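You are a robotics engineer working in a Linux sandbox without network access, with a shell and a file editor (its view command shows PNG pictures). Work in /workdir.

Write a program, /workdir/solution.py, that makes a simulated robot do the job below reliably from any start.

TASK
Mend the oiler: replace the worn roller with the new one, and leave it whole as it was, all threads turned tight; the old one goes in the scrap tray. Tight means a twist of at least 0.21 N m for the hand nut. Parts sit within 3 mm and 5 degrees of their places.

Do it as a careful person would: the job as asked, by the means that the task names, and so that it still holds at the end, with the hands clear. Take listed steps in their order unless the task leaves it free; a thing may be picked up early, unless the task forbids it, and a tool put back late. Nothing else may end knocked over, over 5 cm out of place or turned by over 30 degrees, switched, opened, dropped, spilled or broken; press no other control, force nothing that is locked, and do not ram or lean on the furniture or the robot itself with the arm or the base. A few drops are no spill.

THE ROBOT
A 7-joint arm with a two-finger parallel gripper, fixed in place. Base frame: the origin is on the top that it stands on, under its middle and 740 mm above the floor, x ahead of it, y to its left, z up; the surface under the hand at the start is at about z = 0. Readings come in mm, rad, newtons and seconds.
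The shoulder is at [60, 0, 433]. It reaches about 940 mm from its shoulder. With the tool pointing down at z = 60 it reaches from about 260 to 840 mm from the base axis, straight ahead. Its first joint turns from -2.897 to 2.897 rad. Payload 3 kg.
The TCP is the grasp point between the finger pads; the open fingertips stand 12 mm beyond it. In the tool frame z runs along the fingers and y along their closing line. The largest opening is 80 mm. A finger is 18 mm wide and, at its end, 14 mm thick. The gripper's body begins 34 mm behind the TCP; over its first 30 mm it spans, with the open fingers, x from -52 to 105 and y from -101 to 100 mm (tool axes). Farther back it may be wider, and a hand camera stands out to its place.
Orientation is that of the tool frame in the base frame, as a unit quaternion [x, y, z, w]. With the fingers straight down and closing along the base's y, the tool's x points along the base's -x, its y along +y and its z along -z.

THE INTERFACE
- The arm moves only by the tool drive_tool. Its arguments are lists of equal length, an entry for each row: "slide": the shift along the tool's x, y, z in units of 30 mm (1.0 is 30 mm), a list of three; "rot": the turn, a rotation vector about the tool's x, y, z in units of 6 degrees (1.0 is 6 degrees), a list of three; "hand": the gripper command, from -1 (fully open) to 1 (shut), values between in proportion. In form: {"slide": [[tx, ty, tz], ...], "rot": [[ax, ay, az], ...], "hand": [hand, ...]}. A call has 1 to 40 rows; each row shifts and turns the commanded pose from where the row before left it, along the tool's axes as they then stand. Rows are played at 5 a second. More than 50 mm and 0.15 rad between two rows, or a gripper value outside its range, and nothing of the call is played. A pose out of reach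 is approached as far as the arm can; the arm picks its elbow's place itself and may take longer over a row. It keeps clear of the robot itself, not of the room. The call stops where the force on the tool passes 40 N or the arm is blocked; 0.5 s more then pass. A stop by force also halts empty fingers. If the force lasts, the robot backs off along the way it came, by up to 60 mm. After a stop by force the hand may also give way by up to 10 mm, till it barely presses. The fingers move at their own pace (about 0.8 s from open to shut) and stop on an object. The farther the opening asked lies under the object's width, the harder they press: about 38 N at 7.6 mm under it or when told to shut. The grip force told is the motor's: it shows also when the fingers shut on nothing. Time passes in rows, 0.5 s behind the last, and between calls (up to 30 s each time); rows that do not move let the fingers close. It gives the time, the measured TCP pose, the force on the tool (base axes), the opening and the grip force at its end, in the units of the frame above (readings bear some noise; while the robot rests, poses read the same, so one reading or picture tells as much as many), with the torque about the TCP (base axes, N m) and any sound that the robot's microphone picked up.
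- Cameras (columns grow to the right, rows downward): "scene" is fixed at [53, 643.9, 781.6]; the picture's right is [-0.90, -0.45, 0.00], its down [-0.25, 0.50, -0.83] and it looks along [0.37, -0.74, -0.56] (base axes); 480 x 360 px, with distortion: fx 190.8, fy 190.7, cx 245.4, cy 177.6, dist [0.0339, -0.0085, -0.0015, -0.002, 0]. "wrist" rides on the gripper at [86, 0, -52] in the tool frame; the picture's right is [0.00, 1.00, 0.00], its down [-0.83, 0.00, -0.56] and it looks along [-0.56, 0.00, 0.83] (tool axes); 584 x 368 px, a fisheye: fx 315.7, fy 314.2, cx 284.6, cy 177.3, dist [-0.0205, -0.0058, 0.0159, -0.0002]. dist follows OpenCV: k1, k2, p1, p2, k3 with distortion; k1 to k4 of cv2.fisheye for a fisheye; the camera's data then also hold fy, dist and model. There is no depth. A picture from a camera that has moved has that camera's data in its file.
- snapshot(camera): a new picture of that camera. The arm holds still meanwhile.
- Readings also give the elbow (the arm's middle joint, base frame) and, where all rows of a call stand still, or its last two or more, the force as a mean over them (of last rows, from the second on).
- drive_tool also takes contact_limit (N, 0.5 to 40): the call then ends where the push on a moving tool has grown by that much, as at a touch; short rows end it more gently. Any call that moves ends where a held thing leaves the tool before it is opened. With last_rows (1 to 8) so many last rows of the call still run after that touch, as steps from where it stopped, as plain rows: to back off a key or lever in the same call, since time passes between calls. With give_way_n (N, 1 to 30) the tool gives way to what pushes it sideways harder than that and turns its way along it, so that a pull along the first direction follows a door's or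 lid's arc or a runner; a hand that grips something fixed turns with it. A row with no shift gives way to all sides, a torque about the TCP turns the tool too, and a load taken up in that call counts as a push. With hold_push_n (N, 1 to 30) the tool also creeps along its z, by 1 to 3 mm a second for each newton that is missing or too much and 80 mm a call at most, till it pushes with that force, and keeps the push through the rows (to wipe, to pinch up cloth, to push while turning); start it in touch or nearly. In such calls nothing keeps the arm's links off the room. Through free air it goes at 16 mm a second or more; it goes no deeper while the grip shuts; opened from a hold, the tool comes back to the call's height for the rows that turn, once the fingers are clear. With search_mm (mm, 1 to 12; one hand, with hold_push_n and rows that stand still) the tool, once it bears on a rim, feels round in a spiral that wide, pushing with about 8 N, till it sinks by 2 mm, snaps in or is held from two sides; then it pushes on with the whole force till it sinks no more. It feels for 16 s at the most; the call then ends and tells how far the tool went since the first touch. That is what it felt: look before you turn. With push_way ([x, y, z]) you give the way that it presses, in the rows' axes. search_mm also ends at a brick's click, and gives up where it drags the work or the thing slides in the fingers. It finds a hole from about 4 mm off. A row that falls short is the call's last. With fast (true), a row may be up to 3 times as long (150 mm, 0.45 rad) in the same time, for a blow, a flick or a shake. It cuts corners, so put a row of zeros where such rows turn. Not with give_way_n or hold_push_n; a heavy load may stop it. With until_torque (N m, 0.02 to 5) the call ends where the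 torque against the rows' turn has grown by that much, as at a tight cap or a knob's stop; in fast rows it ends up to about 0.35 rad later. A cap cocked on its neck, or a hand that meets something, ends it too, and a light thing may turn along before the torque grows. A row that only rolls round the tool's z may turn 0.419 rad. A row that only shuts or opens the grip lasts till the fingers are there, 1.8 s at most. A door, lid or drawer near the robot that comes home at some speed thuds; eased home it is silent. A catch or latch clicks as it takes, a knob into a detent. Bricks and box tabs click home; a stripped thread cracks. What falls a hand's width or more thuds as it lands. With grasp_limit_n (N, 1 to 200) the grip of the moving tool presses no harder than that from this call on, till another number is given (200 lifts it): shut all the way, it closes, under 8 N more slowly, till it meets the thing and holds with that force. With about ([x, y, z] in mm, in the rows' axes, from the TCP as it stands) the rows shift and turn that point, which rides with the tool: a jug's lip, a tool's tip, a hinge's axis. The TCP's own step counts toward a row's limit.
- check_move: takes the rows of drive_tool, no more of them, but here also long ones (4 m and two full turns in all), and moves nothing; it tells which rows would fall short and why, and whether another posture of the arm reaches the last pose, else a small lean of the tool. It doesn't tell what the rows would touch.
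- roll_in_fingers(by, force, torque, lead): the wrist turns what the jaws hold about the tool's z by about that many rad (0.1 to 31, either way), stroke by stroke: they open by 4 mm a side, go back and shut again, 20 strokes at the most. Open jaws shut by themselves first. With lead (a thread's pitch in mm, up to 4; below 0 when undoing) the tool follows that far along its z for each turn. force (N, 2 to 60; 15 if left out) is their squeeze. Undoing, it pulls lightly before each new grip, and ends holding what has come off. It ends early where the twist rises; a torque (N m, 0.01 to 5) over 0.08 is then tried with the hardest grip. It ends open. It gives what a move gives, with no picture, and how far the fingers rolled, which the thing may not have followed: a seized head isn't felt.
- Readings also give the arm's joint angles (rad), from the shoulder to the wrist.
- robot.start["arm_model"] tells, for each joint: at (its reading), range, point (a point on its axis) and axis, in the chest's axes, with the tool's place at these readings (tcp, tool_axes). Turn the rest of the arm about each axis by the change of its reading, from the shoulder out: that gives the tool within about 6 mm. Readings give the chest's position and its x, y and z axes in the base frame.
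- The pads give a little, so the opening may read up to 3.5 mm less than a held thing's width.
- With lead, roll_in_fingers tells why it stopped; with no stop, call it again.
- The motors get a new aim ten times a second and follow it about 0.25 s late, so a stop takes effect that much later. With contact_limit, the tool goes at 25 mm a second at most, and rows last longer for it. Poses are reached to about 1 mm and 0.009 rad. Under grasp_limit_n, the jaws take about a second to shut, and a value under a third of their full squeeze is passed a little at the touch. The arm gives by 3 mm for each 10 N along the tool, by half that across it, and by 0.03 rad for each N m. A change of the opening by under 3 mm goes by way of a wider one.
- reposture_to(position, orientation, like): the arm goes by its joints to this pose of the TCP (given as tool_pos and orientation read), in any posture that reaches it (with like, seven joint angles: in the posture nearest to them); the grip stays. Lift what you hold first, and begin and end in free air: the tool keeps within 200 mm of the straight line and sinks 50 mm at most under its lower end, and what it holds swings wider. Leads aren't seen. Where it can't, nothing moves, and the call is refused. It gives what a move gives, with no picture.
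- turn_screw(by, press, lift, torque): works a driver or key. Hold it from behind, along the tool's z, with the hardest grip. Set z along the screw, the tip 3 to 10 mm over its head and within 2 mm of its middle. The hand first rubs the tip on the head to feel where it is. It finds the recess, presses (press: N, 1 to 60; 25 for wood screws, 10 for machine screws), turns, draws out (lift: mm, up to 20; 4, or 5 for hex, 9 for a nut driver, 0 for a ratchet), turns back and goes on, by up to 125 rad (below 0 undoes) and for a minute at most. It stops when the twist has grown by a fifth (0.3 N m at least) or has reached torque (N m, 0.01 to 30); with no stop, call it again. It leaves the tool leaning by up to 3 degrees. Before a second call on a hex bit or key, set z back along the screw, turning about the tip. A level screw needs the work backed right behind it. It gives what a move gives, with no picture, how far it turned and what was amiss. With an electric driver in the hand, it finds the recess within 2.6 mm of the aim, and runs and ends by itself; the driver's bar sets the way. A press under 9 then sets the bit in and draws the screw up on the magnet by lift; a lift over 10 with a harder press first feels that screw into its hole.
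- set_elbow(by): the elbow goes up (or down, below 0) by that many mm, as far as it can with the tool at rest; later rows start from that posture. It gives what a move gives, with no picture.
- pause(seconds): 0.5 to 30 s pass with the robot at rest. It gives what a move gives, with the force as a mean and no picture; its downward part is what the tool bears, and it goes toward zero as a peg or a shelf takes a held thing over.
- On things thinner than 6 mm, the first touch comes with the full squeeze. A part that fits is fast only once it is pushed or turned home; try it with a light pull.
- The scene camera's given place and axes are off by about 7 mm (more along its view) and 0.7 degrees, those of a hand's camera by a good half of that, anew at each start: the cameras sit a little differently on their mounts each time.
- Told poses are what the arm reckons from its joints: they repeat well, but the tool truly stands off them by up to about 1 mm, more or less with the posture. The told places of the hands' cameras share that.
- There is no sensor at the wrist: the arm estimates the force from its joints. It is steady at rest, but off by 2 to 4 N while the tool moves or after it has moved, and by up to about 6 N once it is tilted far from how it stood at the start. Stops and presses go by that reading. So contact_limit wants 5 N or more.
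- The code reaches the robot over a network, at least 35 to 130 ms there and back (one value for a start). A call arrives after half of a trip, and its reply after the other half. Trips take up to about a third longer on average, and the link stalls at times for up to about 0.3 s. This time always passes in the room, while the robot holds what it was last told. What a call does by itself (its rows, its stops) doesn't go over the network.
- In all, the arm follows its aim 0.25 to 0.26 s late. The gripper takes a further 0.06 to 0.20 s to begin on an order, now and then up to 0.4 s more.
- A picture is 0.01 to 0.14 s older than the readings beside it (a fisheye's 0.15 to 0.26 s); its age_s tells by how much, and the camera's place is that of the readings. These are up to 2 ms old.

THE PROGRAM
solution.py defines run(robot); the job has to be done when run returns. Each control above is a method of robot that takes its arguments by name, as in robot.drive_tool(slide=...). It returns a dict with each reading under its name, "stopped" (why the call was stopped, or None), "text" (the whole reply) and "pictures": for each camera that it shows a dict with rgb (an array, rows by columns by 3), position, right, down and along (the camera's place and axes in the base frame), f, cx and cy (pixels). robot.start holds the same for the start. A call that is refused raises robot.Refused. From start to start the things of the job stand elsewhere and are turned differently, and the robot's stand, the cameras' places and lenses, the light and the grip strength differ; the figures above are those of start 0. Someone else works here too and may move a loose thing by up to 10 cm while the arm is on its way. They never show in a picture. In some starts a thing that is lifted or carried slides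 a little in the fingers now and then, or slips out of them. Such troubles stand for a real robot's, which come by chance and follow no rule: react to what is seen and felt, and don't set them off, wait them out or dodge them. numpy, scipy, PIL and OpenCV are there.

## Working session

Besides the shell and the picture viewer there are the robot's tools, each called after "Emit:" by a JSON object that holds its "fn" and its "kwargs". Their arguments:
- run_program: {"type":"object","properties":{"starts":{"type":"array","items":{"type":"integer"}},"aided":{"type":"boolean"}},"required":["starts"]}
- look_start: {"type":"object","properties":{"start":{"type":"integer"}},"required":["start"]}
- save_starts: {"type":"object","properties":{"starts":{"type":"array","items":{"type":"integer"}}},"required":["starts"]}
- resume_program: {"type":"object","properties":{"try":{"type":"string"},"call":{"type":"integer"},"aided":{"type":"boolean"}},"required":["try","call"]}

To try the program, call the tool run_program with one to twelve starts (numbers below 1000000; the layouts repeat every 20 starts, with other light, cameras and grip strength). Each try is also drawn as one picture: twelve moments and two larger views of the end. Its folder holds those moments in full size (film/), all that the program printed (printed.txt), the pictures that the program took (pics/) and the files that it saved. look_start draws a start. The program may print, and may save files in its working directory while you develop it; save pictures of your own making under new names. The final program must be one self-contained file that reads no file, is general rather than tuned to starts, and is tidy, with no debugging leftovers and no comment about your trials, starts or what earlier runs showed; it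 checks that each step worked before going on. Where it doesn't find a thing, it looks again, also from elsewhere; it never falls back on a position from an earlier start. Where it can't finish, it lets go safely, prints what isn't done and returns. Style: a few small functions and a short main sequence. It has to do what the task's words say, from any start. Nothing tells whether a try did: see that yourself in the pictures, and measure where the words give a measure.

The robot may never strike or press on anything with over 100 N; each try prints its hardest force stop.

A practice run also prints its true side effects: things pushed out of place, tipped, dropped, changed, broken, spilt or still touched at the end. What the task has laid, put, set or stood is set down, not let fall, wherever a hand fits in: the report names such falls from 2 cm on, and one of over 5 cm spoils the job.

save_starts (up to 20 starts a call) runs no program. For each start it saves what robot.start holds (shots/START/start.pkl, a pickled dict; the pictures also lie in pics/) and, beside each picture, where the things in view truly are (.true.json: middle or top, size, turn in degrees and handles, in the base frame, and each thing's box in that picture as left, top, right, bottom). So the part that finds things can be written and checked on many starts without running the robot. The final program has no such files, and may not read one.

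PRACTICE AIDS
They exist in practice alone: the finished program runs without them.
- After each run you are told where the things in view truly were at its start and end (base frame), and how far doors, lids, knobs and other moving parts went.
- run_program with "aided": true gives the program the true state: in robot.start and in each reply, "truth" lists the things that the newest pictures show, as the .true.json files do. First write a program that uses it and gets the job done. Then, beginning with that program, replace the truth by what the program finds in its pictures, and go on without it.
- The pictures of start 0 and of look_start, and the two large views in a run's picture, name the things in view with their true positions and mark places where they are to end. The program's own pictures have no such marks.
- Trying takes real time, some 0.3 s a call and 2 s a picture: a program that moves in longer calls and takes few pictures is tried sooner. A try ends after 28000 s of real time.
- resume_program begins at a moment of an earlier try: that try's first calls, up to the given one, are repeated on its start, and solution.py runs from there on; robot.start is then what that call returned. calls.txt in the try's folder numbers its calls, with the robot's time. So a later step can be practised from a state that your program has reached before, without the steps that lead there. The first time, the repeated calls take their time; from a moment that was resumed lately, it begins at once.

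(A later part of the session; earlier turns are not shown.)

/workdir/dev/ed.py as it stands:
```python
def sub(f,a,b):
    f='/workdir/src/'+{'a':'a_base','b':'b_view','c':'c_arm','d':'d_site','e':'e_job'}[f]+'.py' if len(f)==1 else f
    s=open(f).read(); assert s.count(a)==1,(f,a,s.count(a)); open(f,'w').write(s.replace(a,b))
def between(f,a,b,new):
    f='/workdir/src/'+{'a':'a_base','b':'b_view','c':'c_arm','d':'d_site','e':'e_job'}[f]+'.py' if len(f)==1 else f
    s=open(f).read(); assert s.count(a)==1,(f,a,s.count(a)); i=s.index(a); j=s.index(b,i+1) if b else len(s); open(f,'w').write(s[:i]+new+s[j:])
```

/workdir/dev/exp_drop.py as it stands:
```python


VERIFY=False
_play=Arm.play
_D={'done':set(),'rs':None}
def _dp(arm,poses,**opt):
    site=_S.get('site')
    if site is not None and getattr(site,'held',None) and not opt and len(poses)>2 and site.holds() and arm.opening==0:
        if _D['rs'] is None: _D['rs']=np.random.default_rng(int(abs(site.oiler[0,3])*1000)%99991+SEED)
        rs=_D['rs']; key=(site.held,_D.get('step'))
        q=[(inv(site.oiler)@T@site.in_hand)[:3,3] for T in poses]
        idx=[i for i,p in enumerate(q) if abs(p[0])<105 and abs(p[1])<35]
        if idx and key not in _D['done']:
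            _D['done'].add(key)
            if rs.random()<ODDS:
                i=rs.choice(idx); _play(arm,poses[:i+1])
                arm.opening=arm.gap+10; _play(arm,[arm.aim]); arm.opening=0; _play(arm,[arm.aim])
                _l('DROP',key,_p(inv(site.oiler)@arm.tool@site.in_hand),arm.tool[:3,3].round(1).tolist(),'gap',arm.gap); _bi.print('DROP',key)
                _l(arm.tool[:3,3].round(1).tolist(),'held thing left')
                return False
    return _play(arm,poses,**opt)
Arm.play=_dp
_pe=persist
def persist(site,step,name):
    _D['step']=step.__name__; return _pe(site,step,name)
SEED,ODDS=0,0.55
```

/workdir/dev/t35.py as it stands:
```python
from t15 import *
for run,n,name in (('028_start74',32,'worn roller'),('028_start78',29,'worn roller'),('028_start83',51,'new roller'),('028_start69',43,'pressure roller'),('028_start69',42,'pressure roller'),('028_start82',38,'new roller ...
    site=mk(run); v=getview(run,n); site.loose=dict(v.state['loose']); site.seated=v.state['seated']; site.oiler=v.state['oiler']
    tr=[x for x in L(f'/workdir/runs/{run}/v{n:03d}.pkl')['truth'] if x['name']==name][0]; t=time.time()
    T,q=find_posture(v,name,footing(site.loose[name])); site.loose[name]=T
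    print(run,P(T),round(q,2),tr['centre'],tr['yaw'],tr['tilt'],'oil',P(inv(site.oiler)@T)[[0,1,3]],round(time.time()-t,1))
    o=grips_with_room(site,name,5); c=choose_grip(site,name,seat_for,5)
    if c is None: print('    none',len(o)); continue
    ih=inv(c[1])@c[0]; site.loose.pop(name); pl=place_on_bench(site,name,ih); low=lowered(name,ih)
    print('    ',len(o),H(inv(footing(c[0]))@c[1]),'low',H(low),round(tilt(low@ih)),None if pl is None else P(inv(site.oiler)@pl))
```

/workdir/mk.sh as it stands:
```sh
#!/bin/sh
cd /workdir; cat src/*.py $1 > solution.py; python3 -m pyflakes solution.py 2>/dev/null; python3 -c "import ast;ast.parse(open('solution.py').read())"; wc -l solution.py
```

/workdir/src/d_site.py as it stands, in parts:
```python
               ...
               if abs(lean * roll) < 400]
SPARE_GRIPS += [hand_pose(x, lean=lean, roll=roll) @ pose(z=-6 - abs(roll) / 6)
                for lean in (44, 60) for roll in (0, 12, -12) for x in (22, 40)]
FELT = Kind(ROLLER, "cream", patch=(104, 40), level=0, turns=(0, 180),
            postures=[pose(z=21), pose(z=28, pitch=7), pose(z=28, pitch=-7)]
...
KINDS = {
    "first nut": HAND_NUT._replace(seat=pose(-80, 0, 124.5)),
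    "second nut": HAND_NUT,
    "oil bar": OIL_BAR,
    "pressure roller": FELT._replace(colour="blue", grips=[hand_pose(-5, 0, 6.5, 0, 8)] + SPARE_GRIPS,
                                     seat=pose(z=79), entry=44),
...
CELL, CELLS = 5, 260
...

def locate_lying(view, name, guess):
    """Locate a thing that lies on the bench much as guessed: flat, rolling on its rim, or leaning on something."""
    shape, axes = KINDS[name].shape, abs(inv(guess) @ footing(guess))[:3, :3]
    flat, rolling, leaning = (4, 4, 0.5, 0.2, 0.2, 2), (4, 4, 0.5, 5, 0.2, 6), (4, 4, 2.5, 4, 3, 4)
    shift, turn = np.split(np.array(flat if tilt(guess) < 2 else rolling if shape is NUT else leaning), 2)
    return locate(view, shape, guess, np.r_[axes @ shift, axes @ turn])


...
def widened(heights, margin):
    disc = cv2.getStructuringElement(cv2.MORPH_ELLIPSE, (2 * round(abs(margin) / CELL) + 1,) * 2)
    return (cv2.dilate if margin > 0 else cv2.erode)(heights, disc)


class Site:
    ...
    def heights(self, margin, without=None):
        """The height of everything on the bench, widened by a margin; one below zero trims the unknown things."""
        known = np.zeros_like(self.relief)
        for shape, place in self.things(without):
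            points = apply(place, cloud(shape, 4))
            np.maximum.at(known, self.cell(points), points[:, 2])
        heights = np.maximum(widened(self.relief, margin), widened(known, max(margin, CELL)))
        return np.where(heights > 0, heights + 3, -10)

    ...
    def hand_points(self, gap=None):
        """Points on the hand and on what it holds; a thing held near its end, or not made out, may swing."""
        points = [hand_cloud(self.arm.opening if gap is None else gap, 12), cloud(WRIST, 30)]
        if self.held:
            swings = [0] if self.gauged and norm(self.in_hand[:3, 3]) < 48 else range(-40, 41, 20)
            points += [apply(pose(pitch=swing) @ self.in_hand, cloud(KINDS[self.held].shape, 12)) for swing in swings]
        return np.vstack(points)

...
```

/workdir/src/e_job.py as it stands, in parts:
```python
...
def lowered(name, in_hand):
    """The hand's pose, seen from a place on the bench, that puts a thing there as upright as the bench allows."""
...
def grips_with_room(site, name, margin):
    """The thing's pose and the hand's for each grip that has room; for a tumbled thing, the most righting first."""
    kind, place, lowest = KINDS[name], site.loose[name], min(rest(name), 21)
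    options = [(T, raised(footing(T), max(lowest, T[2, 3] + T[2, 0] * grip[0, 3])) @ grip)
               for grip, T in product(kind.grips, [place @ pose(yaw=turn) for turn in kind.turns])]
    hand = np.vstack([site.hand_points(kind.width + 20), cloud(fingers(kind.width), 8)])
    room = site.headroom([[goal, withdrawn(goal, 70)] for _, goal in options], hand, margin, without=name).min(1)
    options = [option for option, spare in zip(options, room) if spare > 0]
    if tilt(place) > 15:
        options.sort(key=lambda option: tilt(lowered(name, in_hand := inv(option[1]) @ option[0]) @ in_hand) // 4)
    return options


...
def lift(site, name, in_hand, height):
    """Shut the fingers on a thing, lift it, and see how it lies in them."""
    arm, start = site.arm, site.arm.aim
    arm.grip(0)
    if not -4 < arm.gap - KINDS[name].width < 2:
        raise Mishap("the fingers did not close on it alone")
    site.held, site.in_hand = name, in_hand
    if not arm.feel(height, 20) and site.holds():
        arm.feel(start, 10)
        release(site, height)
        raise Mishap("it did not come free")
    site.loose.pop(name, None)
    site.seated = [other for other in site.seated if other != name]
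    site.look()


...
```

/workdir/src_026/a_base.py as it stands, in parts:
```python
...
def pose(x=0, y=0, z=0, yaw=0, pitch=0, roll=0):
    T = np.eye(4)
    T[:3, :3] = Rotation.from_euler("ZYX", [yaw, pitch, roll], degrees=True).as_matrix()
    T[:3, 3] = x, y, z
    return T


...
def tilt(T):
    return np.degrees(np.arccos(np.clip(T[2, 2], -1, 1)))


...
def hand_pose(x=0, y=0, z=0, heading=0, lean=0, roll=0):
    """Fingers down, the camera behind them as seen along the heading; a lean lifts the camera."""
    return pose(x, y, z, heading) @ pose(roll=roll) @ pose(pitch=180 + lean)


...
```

```bash
cd /workdir/dev && cat > p4.py <<'EOF'
from ed import *
sub('d','''SPARE_GRIPS += [hand_pose(x, lean=lean, roll=roll) @ pose(z=-6 - abs(roll) / 6)
                for lean in (44, 60) for roll in (0, 12, -12) for x in (22, 40)]
''','''SPARE_GRIPS += [hand_pose(x, lean=lean, roll=roll) @ pose(z=-6 - abs(roll) / 6)
                for x in (22, 40, 48) for lean in (LEAN, 35, 44) for roll in (0, 12, -12, 22, -22)]
''')
sub('d',"widened(known, max(margin, CELL)))","widened(known, max(margin, 0)))")
sub('e','''    if not -4 < arm.gap - KINDS[name].width < 2:
''','''    if not -4 < arm.gap - KINDS[name].width < (11 if norm(in_hand[:3, 3]) > 38 else 2):
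''')
EOF
python3 p4.py; sed -i 's/c=choose_grip(site,name,seat_for,5)/c=next(filter(None,(choose_grip(site,name,seat_for,m) for m in (5,-5,-15))),None)/' t35.py; python3 t35.py
```

```text
028_start74 [465.86 257.33  23.54  34.36   6.7   76.83] 0.77 [466.0, 258.0, 26.0] 35.0 105 oil [16.62 63.24 34.28] 2.9
     1 [52.59 -1.36 27.41 -0.   12.   35.  ] low [ 49.23   5.68   7.91   3.27 -32.11  15.55] 34 [-320.  300.   21.  -90.    0.    0.]
028_start78 [ 551.31 -180.33   21.72   -8.51    4.69   73.63] 0.8 [548.0, -180.0, 26.0] -9.0 108 oil [16.84 66.58 36.63] 2.6
     6 [51.51 -1.49 28.03 -0.   12.   26.  ] low [ 48.95   6.24   8.39   2.05 -33.01  12.43] 29 [ 320. -100.   21.  180.    0.    0.]
028_start83 [  36.7  -519.52   25.35  -54.26   -6.68  -69.94] 0.86 [37.0, -518.0, 27.0] -54.0 110 oil [-30.71 -58.87  35.72] 2.8
    none 0
028_start69 [ 92.03 494.22  30.84 107.65   1.85 -10.75] 0.88 [92.0, 493.0, 32.0] -73.0 11 oil [ 95.16 152.57  17.2 ] 2.7
     133 [-36.79  -1.37  36.1   -0.    12.    26.  ] low [-36.6   -0.14   6.59  -0.38   1.24  27.82] 0 [-400. -220.   21.   -0.    0.    0.]
028_start69 [ 92.41 493.54  32.32 107.27   4.53 -10.08] 0.86 [92.0, 493.0, 32.0] -73.0 11 oil [ 94.47 152.2   16.82] 2.4
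     138 [-36.79  -1.37  35.86  -0.    12.    26.  ] low [-36.39  -0.22   6.58  -0.94   1.88  30.46] 0 [-400. -240.   21.  180.    0.    0.]
028_start82 [550.37 169.33  25.85 124.19  -8.37  81.19] 0.55 [550.0, 169.0, 26.0] 123.0 80 oil [-42.16 -74.54  78.75] 2.6
     8 [ 0.   -3.16 33.68  0.   22.   -0.  ] low [  0.73   4.76   6.87  -6.12 -34.72   1.46] 25 [-400. -300.   21.    0.    0.    0.]
028_start66 [397.03 309.26  18.57  16.14  -0.09  67.82] 0.88 [396.0, 308.0, 20.0] 16.0 112 oil [-103.68   65.17   15.9 ] 2.1
     35 [ 52.59   1.36  27.41  -0.   -12.    35.  ] low [50.16 -4.92  7.17 -0.03 31.01 19.41] 27 [-180.   80.   21.  180.    0.    0.]
```

```bash
cd /workdir/dev && cat > p5.py <<'EOF'
from ed import *
sub('e','''    """The thing's pose and the hand's for each grip that has room; for a tumbled thing, the most righting first."""
''','''    """The thing's pose and the hand's for each grip that has room; for a tumbled thing, the most righting first."""
    def awkwardness(option):
        in_hand = inv(option[1]) @ option[0]
        return held_by_end(in_hand), tilt(lowered(name, in_hand) @ in_hand) // 4

''')
sub('e','''    if tilt(place) > 15:
        options.sort(key=lambda option: tilt(lowered(name, in_hand := inv(option[1]) @ option[0]) @ in_hand) // 4)
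    return options
''','''    return sorted(options, key=awkwardness) if tilt(place) > 15 else options
''')
sub('d',"norm(self.in_hand[:3, 3]) < 48 else","not held_by_end(self.in_hand) else")
sub('d','''def locate_lying(''','''def held_by_end(in_hand):
    return norm(in_hand[:3, 3]) > 48


def locate_lying(''')
EOF
python3 p5.py; python3 t35.py | grep low; sed -i 's/^SEED,ODDS=.*/SEED,ODDS=1,0.35/' exp_drop.py; cd ..;  ./mk.sh "dev/debug.py dev/exp_drop.py" && awk 'length>120' src/*.py
```

```text
     1 [52.59 -1.36 27.41 -0.   12.   35.  ] low [ 49.23   5.68   7.91   3.27 -32.11  15.55] 34 [-320.  300.   21.  -90.    0.    0.]
     6 [43.44  0.   25.91 -0.    0.   35.  ] low [ 40.67   3.92   6.27   0.   -31.98  13.16] 43 [ 320. -120.   21.  180.    0.    0.]
     133 [-36.79  -1.37  36.1   -0.    12.    26.  ] low [-36.6   -0.14   6.59  -0.38   1.24  27.82] 0 [-400. -220.   21.   -0.    0.    0.]
     138 [-36.79  -1.37  35.86  -0.    12.    26.  ] low [-36.39  -0.22   6.58  -0.94   1.88  30.46] 0 [-400. -240.   21.  180.    0.    0.]
     8 [ 0.   -3.16 33.68  0.   22.   -0.  ] low [  0.73   4.76   6.87  -6.12 -34.72   1.46] 25 [-400. -300.   21.    0.    0.    0.]
     35 [41.25  0.   26.87  0.    0.   12.  ] low [40.38 -4.68  6.88 -0.   34.25  6.02] 34 [-240.   60.   21.  180.    0.    0.]
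1449 solution.py
```

Emit:
{"fn": "run_program", "kwargs": {"starts": [85,86,87,88,89,90,91,92,93,94,95,96], "aided": true}}

```text
start 85: the program ran to its end; ended at 1193 s after 665 calls; force stops 0; side effects: none; picture: runs/029_start85/film.png
truly, at the start (base frame, mm): new roller middle [383.0, 73.0, 21.0], turned -90.0 degrees; oil bar middle [491.0, -216.0, 126.0], turned -45.0 degrees; hand nut middle [435.0, -159.0, 122.0], turned -45.0 degrees; hand nut middle [548.0, -272.0, 122.0], turned -45.0 degrees; scrap tray top [750.0, -346.0, 4.0], turned -48.0 degrees
truly, at the end (base frame, mm): new roller middle [491.0, -216.0, 37.0], turned 135.0 degrees; pressure roller middle [491.0, -216.0, 79.0], turned -45.0 degrees; oil bar middle [491.0, -215.0, 126.0], turned -45.0 degrees; hand nut middle [435.0, -159.0, 121.0], turned 161.0 degrees; hand nut middle [548.0, -272.0, 121.0], turned -66.0 degrees; worn roller middle [750.0, -347.0, 25.0], turned 132.0 degrees; scrap tray top [750.0, -346.0, 4.0], turned -48.0 degrees; pawl middle [311.0, -424.0, 14.0], turned -44.0 degrees; scrap tray middle [750.0, -346.0, 18.0], turned -48.0 degrees
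DROP ('oil bar', 'lay_aside')
The oil bar: the arm was stopped on its way.
DROP ('oil bar', 'fit')
The oil bar: the arm was stopped on its way.
DROP ('second nut', 'screw_on')
The second nut: the arm was stopped on its way.
The second nut: it no longer lies right in the fingers.
DROP ('first nut', 'screw_on')
The first nut: the arm was stopped on its way.
The oiler is mended.
END real 1367 cpu 140

start 86: the program ran to its end; ended at 559 s after 338 calls; force stops 0; side effects: none; picture: runs/029_start86/film.png
truly, at the start (base frame, mm): new roller middle [284.0, 287.0, 21.0], turned 50.0 degrees; pressure roller middle [500.0, 245.0, 79.0], turned 0.0 degrees; oil bar middle [500.0, 245.0, 126.0], turned 0.0 degrees; hand nut middle [420.0, 245.0, 122.0], turned 0.0 degrees; hand nut middle [580.0, 245.0, 122.0], turned 0.0 degrees; worn roller middle [500.0, 245.0, 37.0], turned 0.0 degrees; scrap tray top [775.0, 335.0, 4.0], turned -3.0 degrees; pawl middle [519.0, -30.0, 14.0], turned 1.0 degrees
truly, at the end (base frame, mm): new roller middle [284.0, 287.0, 21.0], turned 50.0 degrees; pressure roller middle [501.0, 246.0, 111.0], turned 0.0 degrees; oil bar middle [621.0, 144.0, 24.0], turned 0.0 degrees; hand nut middle [420.0, 11.0, 8.0], turned -75.0 degrees; hand nut middle [621.0, 25.0, 8.0], turned 26.0 degrees; worn roller middle [500.0, 245.0, 37.0], turned 0.0 degrees; scrap tray top [775.0, 335.0, 4.0], turned -3.0 degrees; pawl middle [519.0, -30.0, 14.0], turned 1.0 degrees; leaflet middle [526.0, 571.0, 133.0], turned 6.0 degrees; scrap tray middle [775.0, 335.0, 18.0], turned -3.0 degrees
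The first nut: it slipped out of the fingers.
DROP ('pressure roller', 'lay_aside')
The pressure roller: the arm was stopped on its way.
The pressure roller: it did not come free.
The pressure roller: it did not come free.
The pressure roller: it did not come free.
The pressure roller: it did not come free.
The pressure roller: it did not come free.
The pressure roller: it did not come free.
The pressure roller: it did not come free.
Stopped: the pressure roller could not be dealt with. Not done: lay_aside pressure roller, scrap worn roller, fit new roller, fit pressure roller, fit oil bar, screw_on second nut, screw_on first nut
END real 626 cpu 78

start 87: the program ran to its end; ended at 972 s after 490 calls; force stops 0; side effects: none; picture: runs/029_start87/film.png
truly, at the start (base frame, mm): new roller middle [378.0, 247.0, 21.0], turned 102.0 degrees; pressure roller middle [550.0, 145.0, 79.0], turned 0.0 degrees; oil bar middle [550.0, 145.0, 126.0], turned 0.0 degrees; hand nut middle [470.0, 145.0, 122.0], turned 0.0 degrees; hand nut middle [630.0, 145.0, 122.0], turned 0.0 degrees; worn roller middle [550.0, 145.0, 37.0], turned 0.0 degrees; scrap tray top [825.0, 235.0, 4.0], turned -3.0 degrees; leaflet middle [489.0, 454.0, 133.0], turned 0.0 degrees
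truly, at the end (base frame, mm): new roller middle [550.0, 144.0, 37.0], turned 0.0 degrees; pressure roller middle [549.0, 145.0, 79.0], turned 0.0 degrees; oil bar middle [551.0, 145.0, 126.0], turned 0.0 degrees; hand nut middle [470.0, 145.0, 121.0], turned -31.0 degrees; hand nut middle [630.0, 145.0, 121.0], turned 35.0 degrees; worn roller middle [810.0, 245.0, 25.0], turned 177.0 degrees; scrap tray top [825.0, 235.0, 4.0], turned -3.0 degrees; pawl middle [569.0, -130.0, 14.0], turned 1.0 degrees; leaflet middle [489.0, 454.0, 133.0], turned 0.0 degrees; scrap tray middle [825.0, 235.0, 18.0], turned -3.0 degrees
The new roller: the new roller is not where it was.
DROP ('oil bar', 'fit')
The oil bar: the arm was stopped on its way.
The oiler is mended.
END real 1051 cpu 62

start 88: the program ran to its end; ended at 1071 s after 584 calls; force stops 0; side effects: none; picture: runs/029_start88/film.png
truly, at the start (base frame, mm): new roller middle [345.0, 361.0, 21.0], turned -24.0 degrees; pressure roller middle [550.0, 245.0, 79.0], turned 0.0 degrees; oil bar middle [550.0, 245.0, 126.0], turned 0.0 degrees; hand nut middle [470.0, 245.0, 122.0], turned 0.0 degrees; hand nut middle [630.0, 245.0, 122.0], turned 0.0 degrees; worn roller middle [550.0, 245.0, 37.0], turned 0.0 degrees; scrap tray top [825.0, 335.0, 4.0], turned -3.0 degrees; pawl middle [569.0, -30.0, 14.0], turned 1.0 degrees
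truly, at the end (base frame, mm): new roller middle [550.0, 245.0, 37.0], turned 0.0 degrees; pressure roller middle [550.0, 244.0, 79.0], turned 0.0 degrees; oil bar middle [550.0, 245.0, 126.0], turned 0.0 degrees; hand nut middle [470.0, 245.0, 121.0], turned -82.0 degrees; hand nut middle [630.0, 245.0, 121.0], turned 7.0 degrees; worn roller middle [808.0, 327.0, 25.0], turned 177.0 degrees; scrap tray top [825.0, 335.0, 4.0], turned -3.0 degrees; pawl middle [569.0, -30.0, 14.0], turned 1.0 degrees; leaflet middle [450.0, 563.0, 133.0], turned -4.0 degrees; scrap tray middle [825.0, 335.0, 18.0], turned -3.0 degrees
DROP ('oil bar', 'lay_aside')
The oil bar: the arm was stopped on its way.
The worn roller: the arm was stopped on its way.
The worn roller: the arm was stopped on its way.
The new roller: the arm was stopped on its way.
DROP ('oil bar', 'fit')
The oil bar: the arm was stopped on its way.
The oiler is mended.
END real 1177 cpu 99

start 89: the program ran to its end; ended at 968 s after 543 calls; force stops 0; side effects: none; picture: runs/029_start89/film.png
truly, at the start (base frame, mm): new roller middle [228.0, 683.0, 21.0], turned -17.0 degrees; pressure roller middle [245.0, 400.0, 79.0], turned -90.0 degrees; oil bar middle [245.0, 400.0, 126.0], turned -90.0 degrees; hand nut middle [245.0, 480.0, 122.0], turned -90.0 degrees; hand nut middle [245.0, 320.0, 122.0], turned -90.0 degrees; worn roller middle [245.0, 400.0, 37.0], turned -90.0 degrees; scrap tray top [335.0, 125.0, 4.0], turned -93.0 degrees; scrap tray middle [335.0, 125.0, 18.0], turned -93.0 degrees; leaflet middle [520.0, 377.0, 133.0], turned -88.0 degrees
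truly, at the end (base frame, mm): new roller middle [245.0, 400.0, 37.0], turned -90.0 degrees; pressure roller middle [357.0, 378.0, 20.0], turned -57.0 degrees; oil bar middle [84.0, 420.0, 24.0], turned -90.0 degrees; hand nut middle [145.0, 580.0, 8.0], turned -47.0 degrees; hand nut middle [64.0, 600.0, 8.0], turned -105.0 degrees; worn roller middle [335.0, 125.0, 25.0], turned -93.0 degrees; scrap tray top [335.0, 125.0, 4.0], turned -93.0 degrees; leaflet middle [520.0, 377.0, 133.0], turned -88.0 degrees; scrap tray middle [335.0, 125.0, 18.0], turned -93.0 degrees; pawl middle [-30.0, 380.0, 14.0], turned -89.0 degrees
DROP ('oil bar', 'lay_aside')
The oil bar: the arm was stopped on its way.
DROP ('pressure roller', 'lay_aside')
The pressure roller: the arm was stopped on its way.
DROP ('new roller', 'fit')
The new roller: the arm was stopped on its way.
The pressure roller: the hand cannot get at it.
The pressure roller: the hand cannot get at it.
The pressure roller: the hand cannot get at it.
The pressure roller: the hand cannot get at it.
The pressure roller: the hand cannot get at it.
The pressure roller: the hand cannot get at it.
The pressure roller: the hand cannot get at it.
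The pressure roller: the hand cannot get at it.
Stopped: the pressure roller could not be dealt with. Not done: fit pressure roller, fit oil bar, screw_on second nut, screw_on first nut
END real 1103 cpu 145

start 90: the program ran to its end; ended at 917 s after 500 calls; force stops 0; side effects: none; picture: runs/029_start90/film.png
truly, at the start (base frame, mm): new roller middle [341.0, 709.0, 21.0], turned 120.0 degrees; pressure roller middle [245.0, 400.0, 79.0], turned -90.0 degrees; oil bar middle [245.0, 400.0, 126.0], turned -90.0 degrees; hand nut middle [245.0, 480.0, 122.0], turned -90.0 degrees; hand nut middle [245.0, 320.0, 122.0], turned -90.0 degrees; worn roller middle [245.0, 400.0, 37.0], turned -90.0 degrees; scrap tray top [335.0, 125.0, 4.0], turned -93.0 degrees; leaflet middle [613.0, 429.0, 133.0], turned -102.0 degrees; scrap tray middle [335.0, 125.0, 18.0], turned -93.0 degrees
truly, at the end (base frame, mm): new roller middle [341.0, 709.0, 21.0], turned 120.0 degrees; pressure roller middle [384.0, 401.0, 21.0], turned -180.0 degrees; oil bar middle [86.0, 420.0, 24.0], turned -90.0 degrees; hand nut middle [144.0, 600.0, 8.0], turned -73.0 degrees; hand nut middle [467.0, 1.0, 8.0], turned -119.0 degrees; worn roller middle [562.0, 46.0, 20.0], turned -84.0 degrees; scrap tray top [335.0, 125.0, 4.0], turned -93.0 degrees; scrap tray middle [335.0, 125.0, 18.0], turned -93.0 degrees; leaflet middle [613.0, 429.0, 133.0], turned -102.0 degrees
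DROP ('pressure roller', 'lay_aside')
The pressure roller: the arm was stopped on its way.
DROP ('worn roller', 'scrap')
The worn roller: the arm was stopped on its way.
The worn roller: something lies in the way.
The worn roller: the arm was stopped on its way.
The worn roller: the arm was stopped on its way.
The worn roller: the arm was stopped on its way.
The worn roller: the arm was stopped on its way.
The worn roller: the arm was stopped on its way.
The worn roller: the arm was stopped on its way.
Stopped: the worn roller could not be dealt with. Not done: scrap worn roller, fit new roller, fit pressure roller, fit oil bar, screw_on second nut, screw_on first nut
END real 1099 cpu 110

start 91: the program ran to its end; ended at 985 s after 535 calls; force stops 0; side effects: none; picture: runs/029_start91/film.png
truly, at the start (base frame, mm): new roller middle [695.0, 139.0, 21.0], turned 64.0 degrees; pressure roller middle [385.0, 39.0, 79.0], turned -135.0 degrees; oil bar middle [385.0, 39.0, 126.0], turned -135.0 degrees; hand nut middle [442.0, 95.0, 122.0], turned -135.0 degrees; hand nut middle [329.0, -18.0, 122.0], turned -135.0 degrees; worn roller middle [385.0, 39.0, 37.0], turned -135.0 degrees; scrap tray top [255.0, -219.0, 4.0], turned -138.0 degrees
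truly, at the end (base frame, mm): new roller middle [386.0, 39.0, 37.0], turned -135.0 degrees; pressure roller middle [386.0, 39.0, 79.0], turned -135.0 degrees; oil bar middle [292.0, 145.0, 24.0], turned -143.0 degrees; hand nut middle [568.0, 224.0, 8.0], turned -170.0 degrees; hand nut middle [511.0, 280.0, 8.0], turned -129.0 degrees; worn roller middle [254.0, -219.0, 25.0], turned -138.0 degrees; scrap tray top [255.0, -219.0, 4.0], turned -138.0 degrees; pawl middle [177.0, 219.0, 14.0], turned -134.0 degrees; scrap tray middle [255.0, -219.0, 18.0], turned -138.0 degrees
DROP ('oil bar', 'lay_aside')
The oil bar: the arm was stopped on its way.
DROP ('pressure roller', 'lay_aside')
The pressure roller: the arm was stopped on its way.
DROP ('new roller', 'fit')
The new roller: the arm was stopped on its way.
The new roller: something lies in the way.
The new roller: it stuck on the way down.
DROP ('pressure roller', 'fit')
The pressure roller: the arm was stopped on its way.
The pressure roller: it did not sit right.
The oil bar: the arm was stopped on its way.
The oil bar: the arm was stopped on its way.
The oil bar: the arm was stopped on its way.
The oil bar: the arm was stopped on its way.
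The oil bar: the arm was stopped on its way.
The oil bar: the arm was stopped on its way.
The oil bar: the arm was stopped on its way.
The oil bar: the arm was stopped on its way.
Stopped: the oil bar could not be dealt with. Not done: fit oil bar, screw_on second nut, screw_on first nut
END real 1033 cpu 131

start 92: the program ran to its end; ended at 1057 s after 546 calls; force stops 1, the hardest at 40 N; side effects: none; picture: runs/029_start92/film.png
truly, at the start (base frame, mm): new roller middle [400.0, 272.0, 21.0], turned -147.0 degrees; pressure roller middle [534.0, 244.0, 79.0], turned 45.0 degrees; oil bar middle [534.0, 244.0, 126.0], turned 45.0 degrees; hand nut middle [477.0, 187.0, 122.0], turned 45.0 degrees; hand nut middle [590.0, 301.0, 122.0], turned 45.0 degrees; worn roller middle [534.0, 244.0, 37.0], turned 45.0 degrees; scrap tray top [665.0, 502.0, 4.0], turned 42.0 degrees; leaflet middle [331.0, 525.0, 133.0], turned 37.0 degrees
truly, at the end (base frame, mm): new roller middle [533.0, 244.0, 37.0], turned -135.0 degrees; pressure roller middle [533.0, 244.0, 79.0], turned 45.0 degrees; oil bar middle [534.0, 244.0, 126.0], turned 45.0 degrees; hand nut middle [477.0, 187.0, 121.0], turned -57.0 degrees; hand nut middle [590.0, 301.0, 121.0], turned 79.0 degrees; worn roller middle [665.0, 503.0, 25.0], turned -138.0 degrees; scrap tray top [664.0, 502.0, 4.0], turned 42.0 degrees; pawl middle [742.0, 63.0, 14.0], turned 46.0 degrees; leaflet middle [331.0, 525.0, 133.0], turned 37.0 degrees; scrap tray middle [664.0, 502.0, 18.0], turned 42.0 degrees
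DROP ('first nut', 'lay_aside')
The first nut: the arm was stopped on its way.
DROP ('oil bar', 'lay_aside')
The oil bar: the arm was stopped on its way.
The first nut: the first nut is not where it was.
The oiler is mended.
END real 1100 cpu 77

start 93: the program ran to its end; ended at 1075 s after 588 calls; force stops 0; side effects: none; picture: runs/029_start93/film.png
truly, at the start (base frame, mm): new roller middle [454.0, -270.0, 21.0], turned 132.0 degrees; pressure roller middle [562.0, -216.0, 79.0], turned -45.0 degrees; oil bar middle [562.0, -216.0, 126.0], turned -45.0 degrees; hand nut middle [506.0, -159.0, 122.0], turned -45.0 degrees; hand nut middle [619.0, -272.0, 122.0], turned -45.0 degrees; worn roller middle [562.0, -216.0, 37.0], turned -45.0 degrees; scrap tray top [820.0, -346.0, 4.0], turned -48.0 degrees; steel strip coil middle [509.0, 410.0, 20.0], turned -45.0 degrees
truly, at the end (base frame, mm): new roller middle [562.0, -216.0, 37.0], turned -45.0 degrees; pressure roller middle [562.0, -215.0, 79.0], turned 135.0 degrees; oil bar middle [562.0, -216.0, 126.0], turned -45.0 degrees; hand nut middle [506.0, -159.0, 121.0], turned -114.0 degrees; hand nut middle [619.0, -272.0, 121.0], turned 97.0 degrees; worn roller middle [816.0, -339.0, 25.0], turned -47.0 degrees; scrap tray top [820.0, -347.0, 4.0], turned -48.0 degrees; pawl middle [382.0, -424.0, 14.0], turned -44.0 degrees; leaflet middle [842.0, -65.0, 133.0], turned -39.0 degrees; scrap tray middle [820.0, -347.0, 18.0], turned -48.0 degrees
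The first nut: it slipped out of the fingers.
DROP ('second nut', 'lay_aside')
The second nut: the arm was stopped on its way.
DROP ('worn roller', 'scrap')
The worn roller: the arm was stopped on its way.
The new roller: the new roller is not where it was.
DROP ('new roller', 'fit')
The new roller: the arm was stopped on its way.
DROP ('pressure roller', 'fit')
The pressure roller: the arm was stopped on its way.
The pressure roller: it stuck on the way down.
The oiler is mended.
END real 1225 cpu 114

start 94: the program ran to its end; ended at 1256 s after 628 calls; force stops 0; side effects: none; picture: runs/029_start94/film.png
truly, at the start (base frame, mm): new roller middle [326.0, 320.0, 21.0], turned -145.0 degrees; pressure roller middle [450.0, 195.0, 79.0], turned 0.0 degrees; oil bar middle [450.0, 195.0, 126.0], turned 0.0 degrees; hand nut middle [370.0, 195.0, 122.0], turned 0.0 degrees; hand nut middle [530.0, 195.0, 122.0], turned 0.0 degrees; worn roller middle [450.0, 195.0, 37.0], turned 0.0 degrees; scrap tray top [725.0, 285.0, 4.0], turned -3.0 degrees; leaflet middle [515.0, 522.0, 133.0], turned -1.0 degrees; scrap tray middle [725.0, 285.0, 18.0], turned -3.0 degrees
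truly, at the end (base frame, mm): new roller middle [450.0, 194.0, 37.0], turned 180.0 degrees; pressure roller middle [450.0, 195.0, 79.0], turned 0.0 degrees; oil bar middle [451.0, 195.0, 126.0], turned 0.0 degrees; hand nut middle [370.0, 195.0, 121.0], turned -93.0 degrees; hand nut middle [530.0, 195.0, 121.0], turned -44.0 degrees; worn roller middle [725.0, 285.0, 25.0], turned 177.0 degrees; scrap tray top [725.0, 285.0, 4.0], turned -3.0 degrees; pawl middle [469.0, -80.0, 14.0], turned 1.0 degrees; leaflet middle [515.0, 522.0, 133.0], turned -1.0 degrees; scrap tray middle [725.0, 285.0, 18.0], turned -3.0 degrees
DROP ('first nut', 'lay_aside')
The first nut: the arm was stopped on its way.
DROP ('second nut', 'lay_aside')
The second nut: the arm was stopped on its way.
The oiler is mended.
END real 1330 cpu 105

start 95: the program ran to its end; ended at 752 s after 517 calls; force stops 0; side effects: none; picture: runs/029_start95/film.png
truly, at the start (base frame, mm): new roller middle [527.0, 341.0, 21.0], turned -39.0 degrees; pressure roller middle [550.0, 195.0, 79.0], turned 0.0 degrees; oil bar middle [550.0, 195.0, 126.0], turned 0.0 degrees; hand nut middle [470.0, 195.0, 122.0], turned 0.0 degrees; hand nut middle [630.0, 195.0, 122.0], turned 0.0 degrees; worn roller middle [550.0, 195.0, 37.0], turned 0.0 degrees; scrap tray top [825.0, 285.0, 4.0], turned -3.0 degrees; pawl middle [570.0, -80.0, 14.0], turned 1.0 degrees
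truly, at the end (base frame, mm): new roller middle [527.0, 341.0, 21.0], turned -39.0 degrees; pressure roller middle [528.0, 149.0, 68.0], turned -43.0 degrees; oil bar middle [550.0, 35.0, 24.0], turned 0.0 degrees; hand nut middle [310.0, 314.0, 8.0], turned 69.0 degrees; hand nut middle [350.0, 235.0, 8.0], turned -97.0 degrees; worn roller middle [550.0, 195.0, 37.0], turned 0.0 degrees; scrap tray top [825.0, 285.0, 4.0], turned -3.0 degrees; pawl middle [570.0, -80.0, 14.0], turned 1.0 degrees
DROP ('pressure roller', 'lay_aside')
The pressure roller: the arm was stopped on its way.
The pressure roller: the pressure roller was not found.
The pressure roller: the pressure roller was not found.
The pressure roller: the pressure roller was not found.
The pressure roller: the pressure roller was not found.
The pressure roller: the pressure roller was not found.
The pressure roller: the pressure roller was not found.
The pressure roller: the pressure roller was not found.
Stopped: the pressure roller could not be dealt with. Not done: lay_aside pressure roller, scrap worn roller, fit new roller, fit pressure roller, fit oil bar, screw_on second nut, screw_on first nut
END real 857 cpu 72

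start 96: the program ran to its end; ended at 1000 s after 597 calls; force stops 0; side effects: none; picture: runs/029_start96/film.png
truly, at the start (base frame, mm): new roller middle [347.0, 272.0, 21.0], turned -171.0 degrees; pressure roller middle [322.0, 456.0, 79.0], turned 45.0 degrees; oil bar middle [322.0, 456.0, 126.0], turned 45.0 degrees; hand nut middle [265.0, 400.0, 122.0], turned 45.0 degrees; hand nut middle [378.0, 513.0, 122.0], turned 45.0 degrees; worn roller middle [322.0, 456.0, 37.0], turned 45.0 degrees; scrap tray top [452.0, 714.0, 4.0], turned 42.0 degrees; pawl middle [530.0, 276.0, 14.0], turned 46.0 degrees
truly, at the end (base frame, mm): new roller middle [322.0, 456.0, 37.0], turned -135.0 degrees; pressure roller middle [322.0, 456.0, 79.0], turned 45.0 degrees; oil bar middle [322.0, 457.0, 126.0], turned 45.0 degrees; hand nut middle [54.0, 412.0, 8.0], turned 43.0 degrees; hand nut middle [338.0, 558.0, 8.0], turned -24.0 degrees; worn roller middle [453.0, 714.0, 25.0], turned 42.0 degrees; scrap tray top [453.0, 714.0, 4.0], turned 42.0 degrees; scrap tray middle [453.0, 714.0, 18.0], turned 42.0 degrees; leaflet middle [195.0, 728.0, 133.0], turned 47.0 degrees; pawl middle [528.0, 276.0, 14.0], turned 43.0 degrees
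DROP ('pressure roller', 'fit')
The pressure roller: the arm was stopped on its way.
DROP ('oil bar', 'fit')
The oil bar: the arm was stopped on its way.
The second nut: the second nut is not where it was.
DROP ('second nut', 'screw_on')
The second nut: the arm was stopped on its way.
The second nut: the hand cannot get at it.
The second nut: the hand cannot get at it.
The second nut: the hand cannot get at it.
The second nut: the hand cannot get at it.
The second nut: the hand cannot get at it.
The second nut: the hand cannot get at it.
Stopped: the second nut could not be dealt with. Not done: screw_on second nut, screw_on first nut
END real 1110 cpu 158
```

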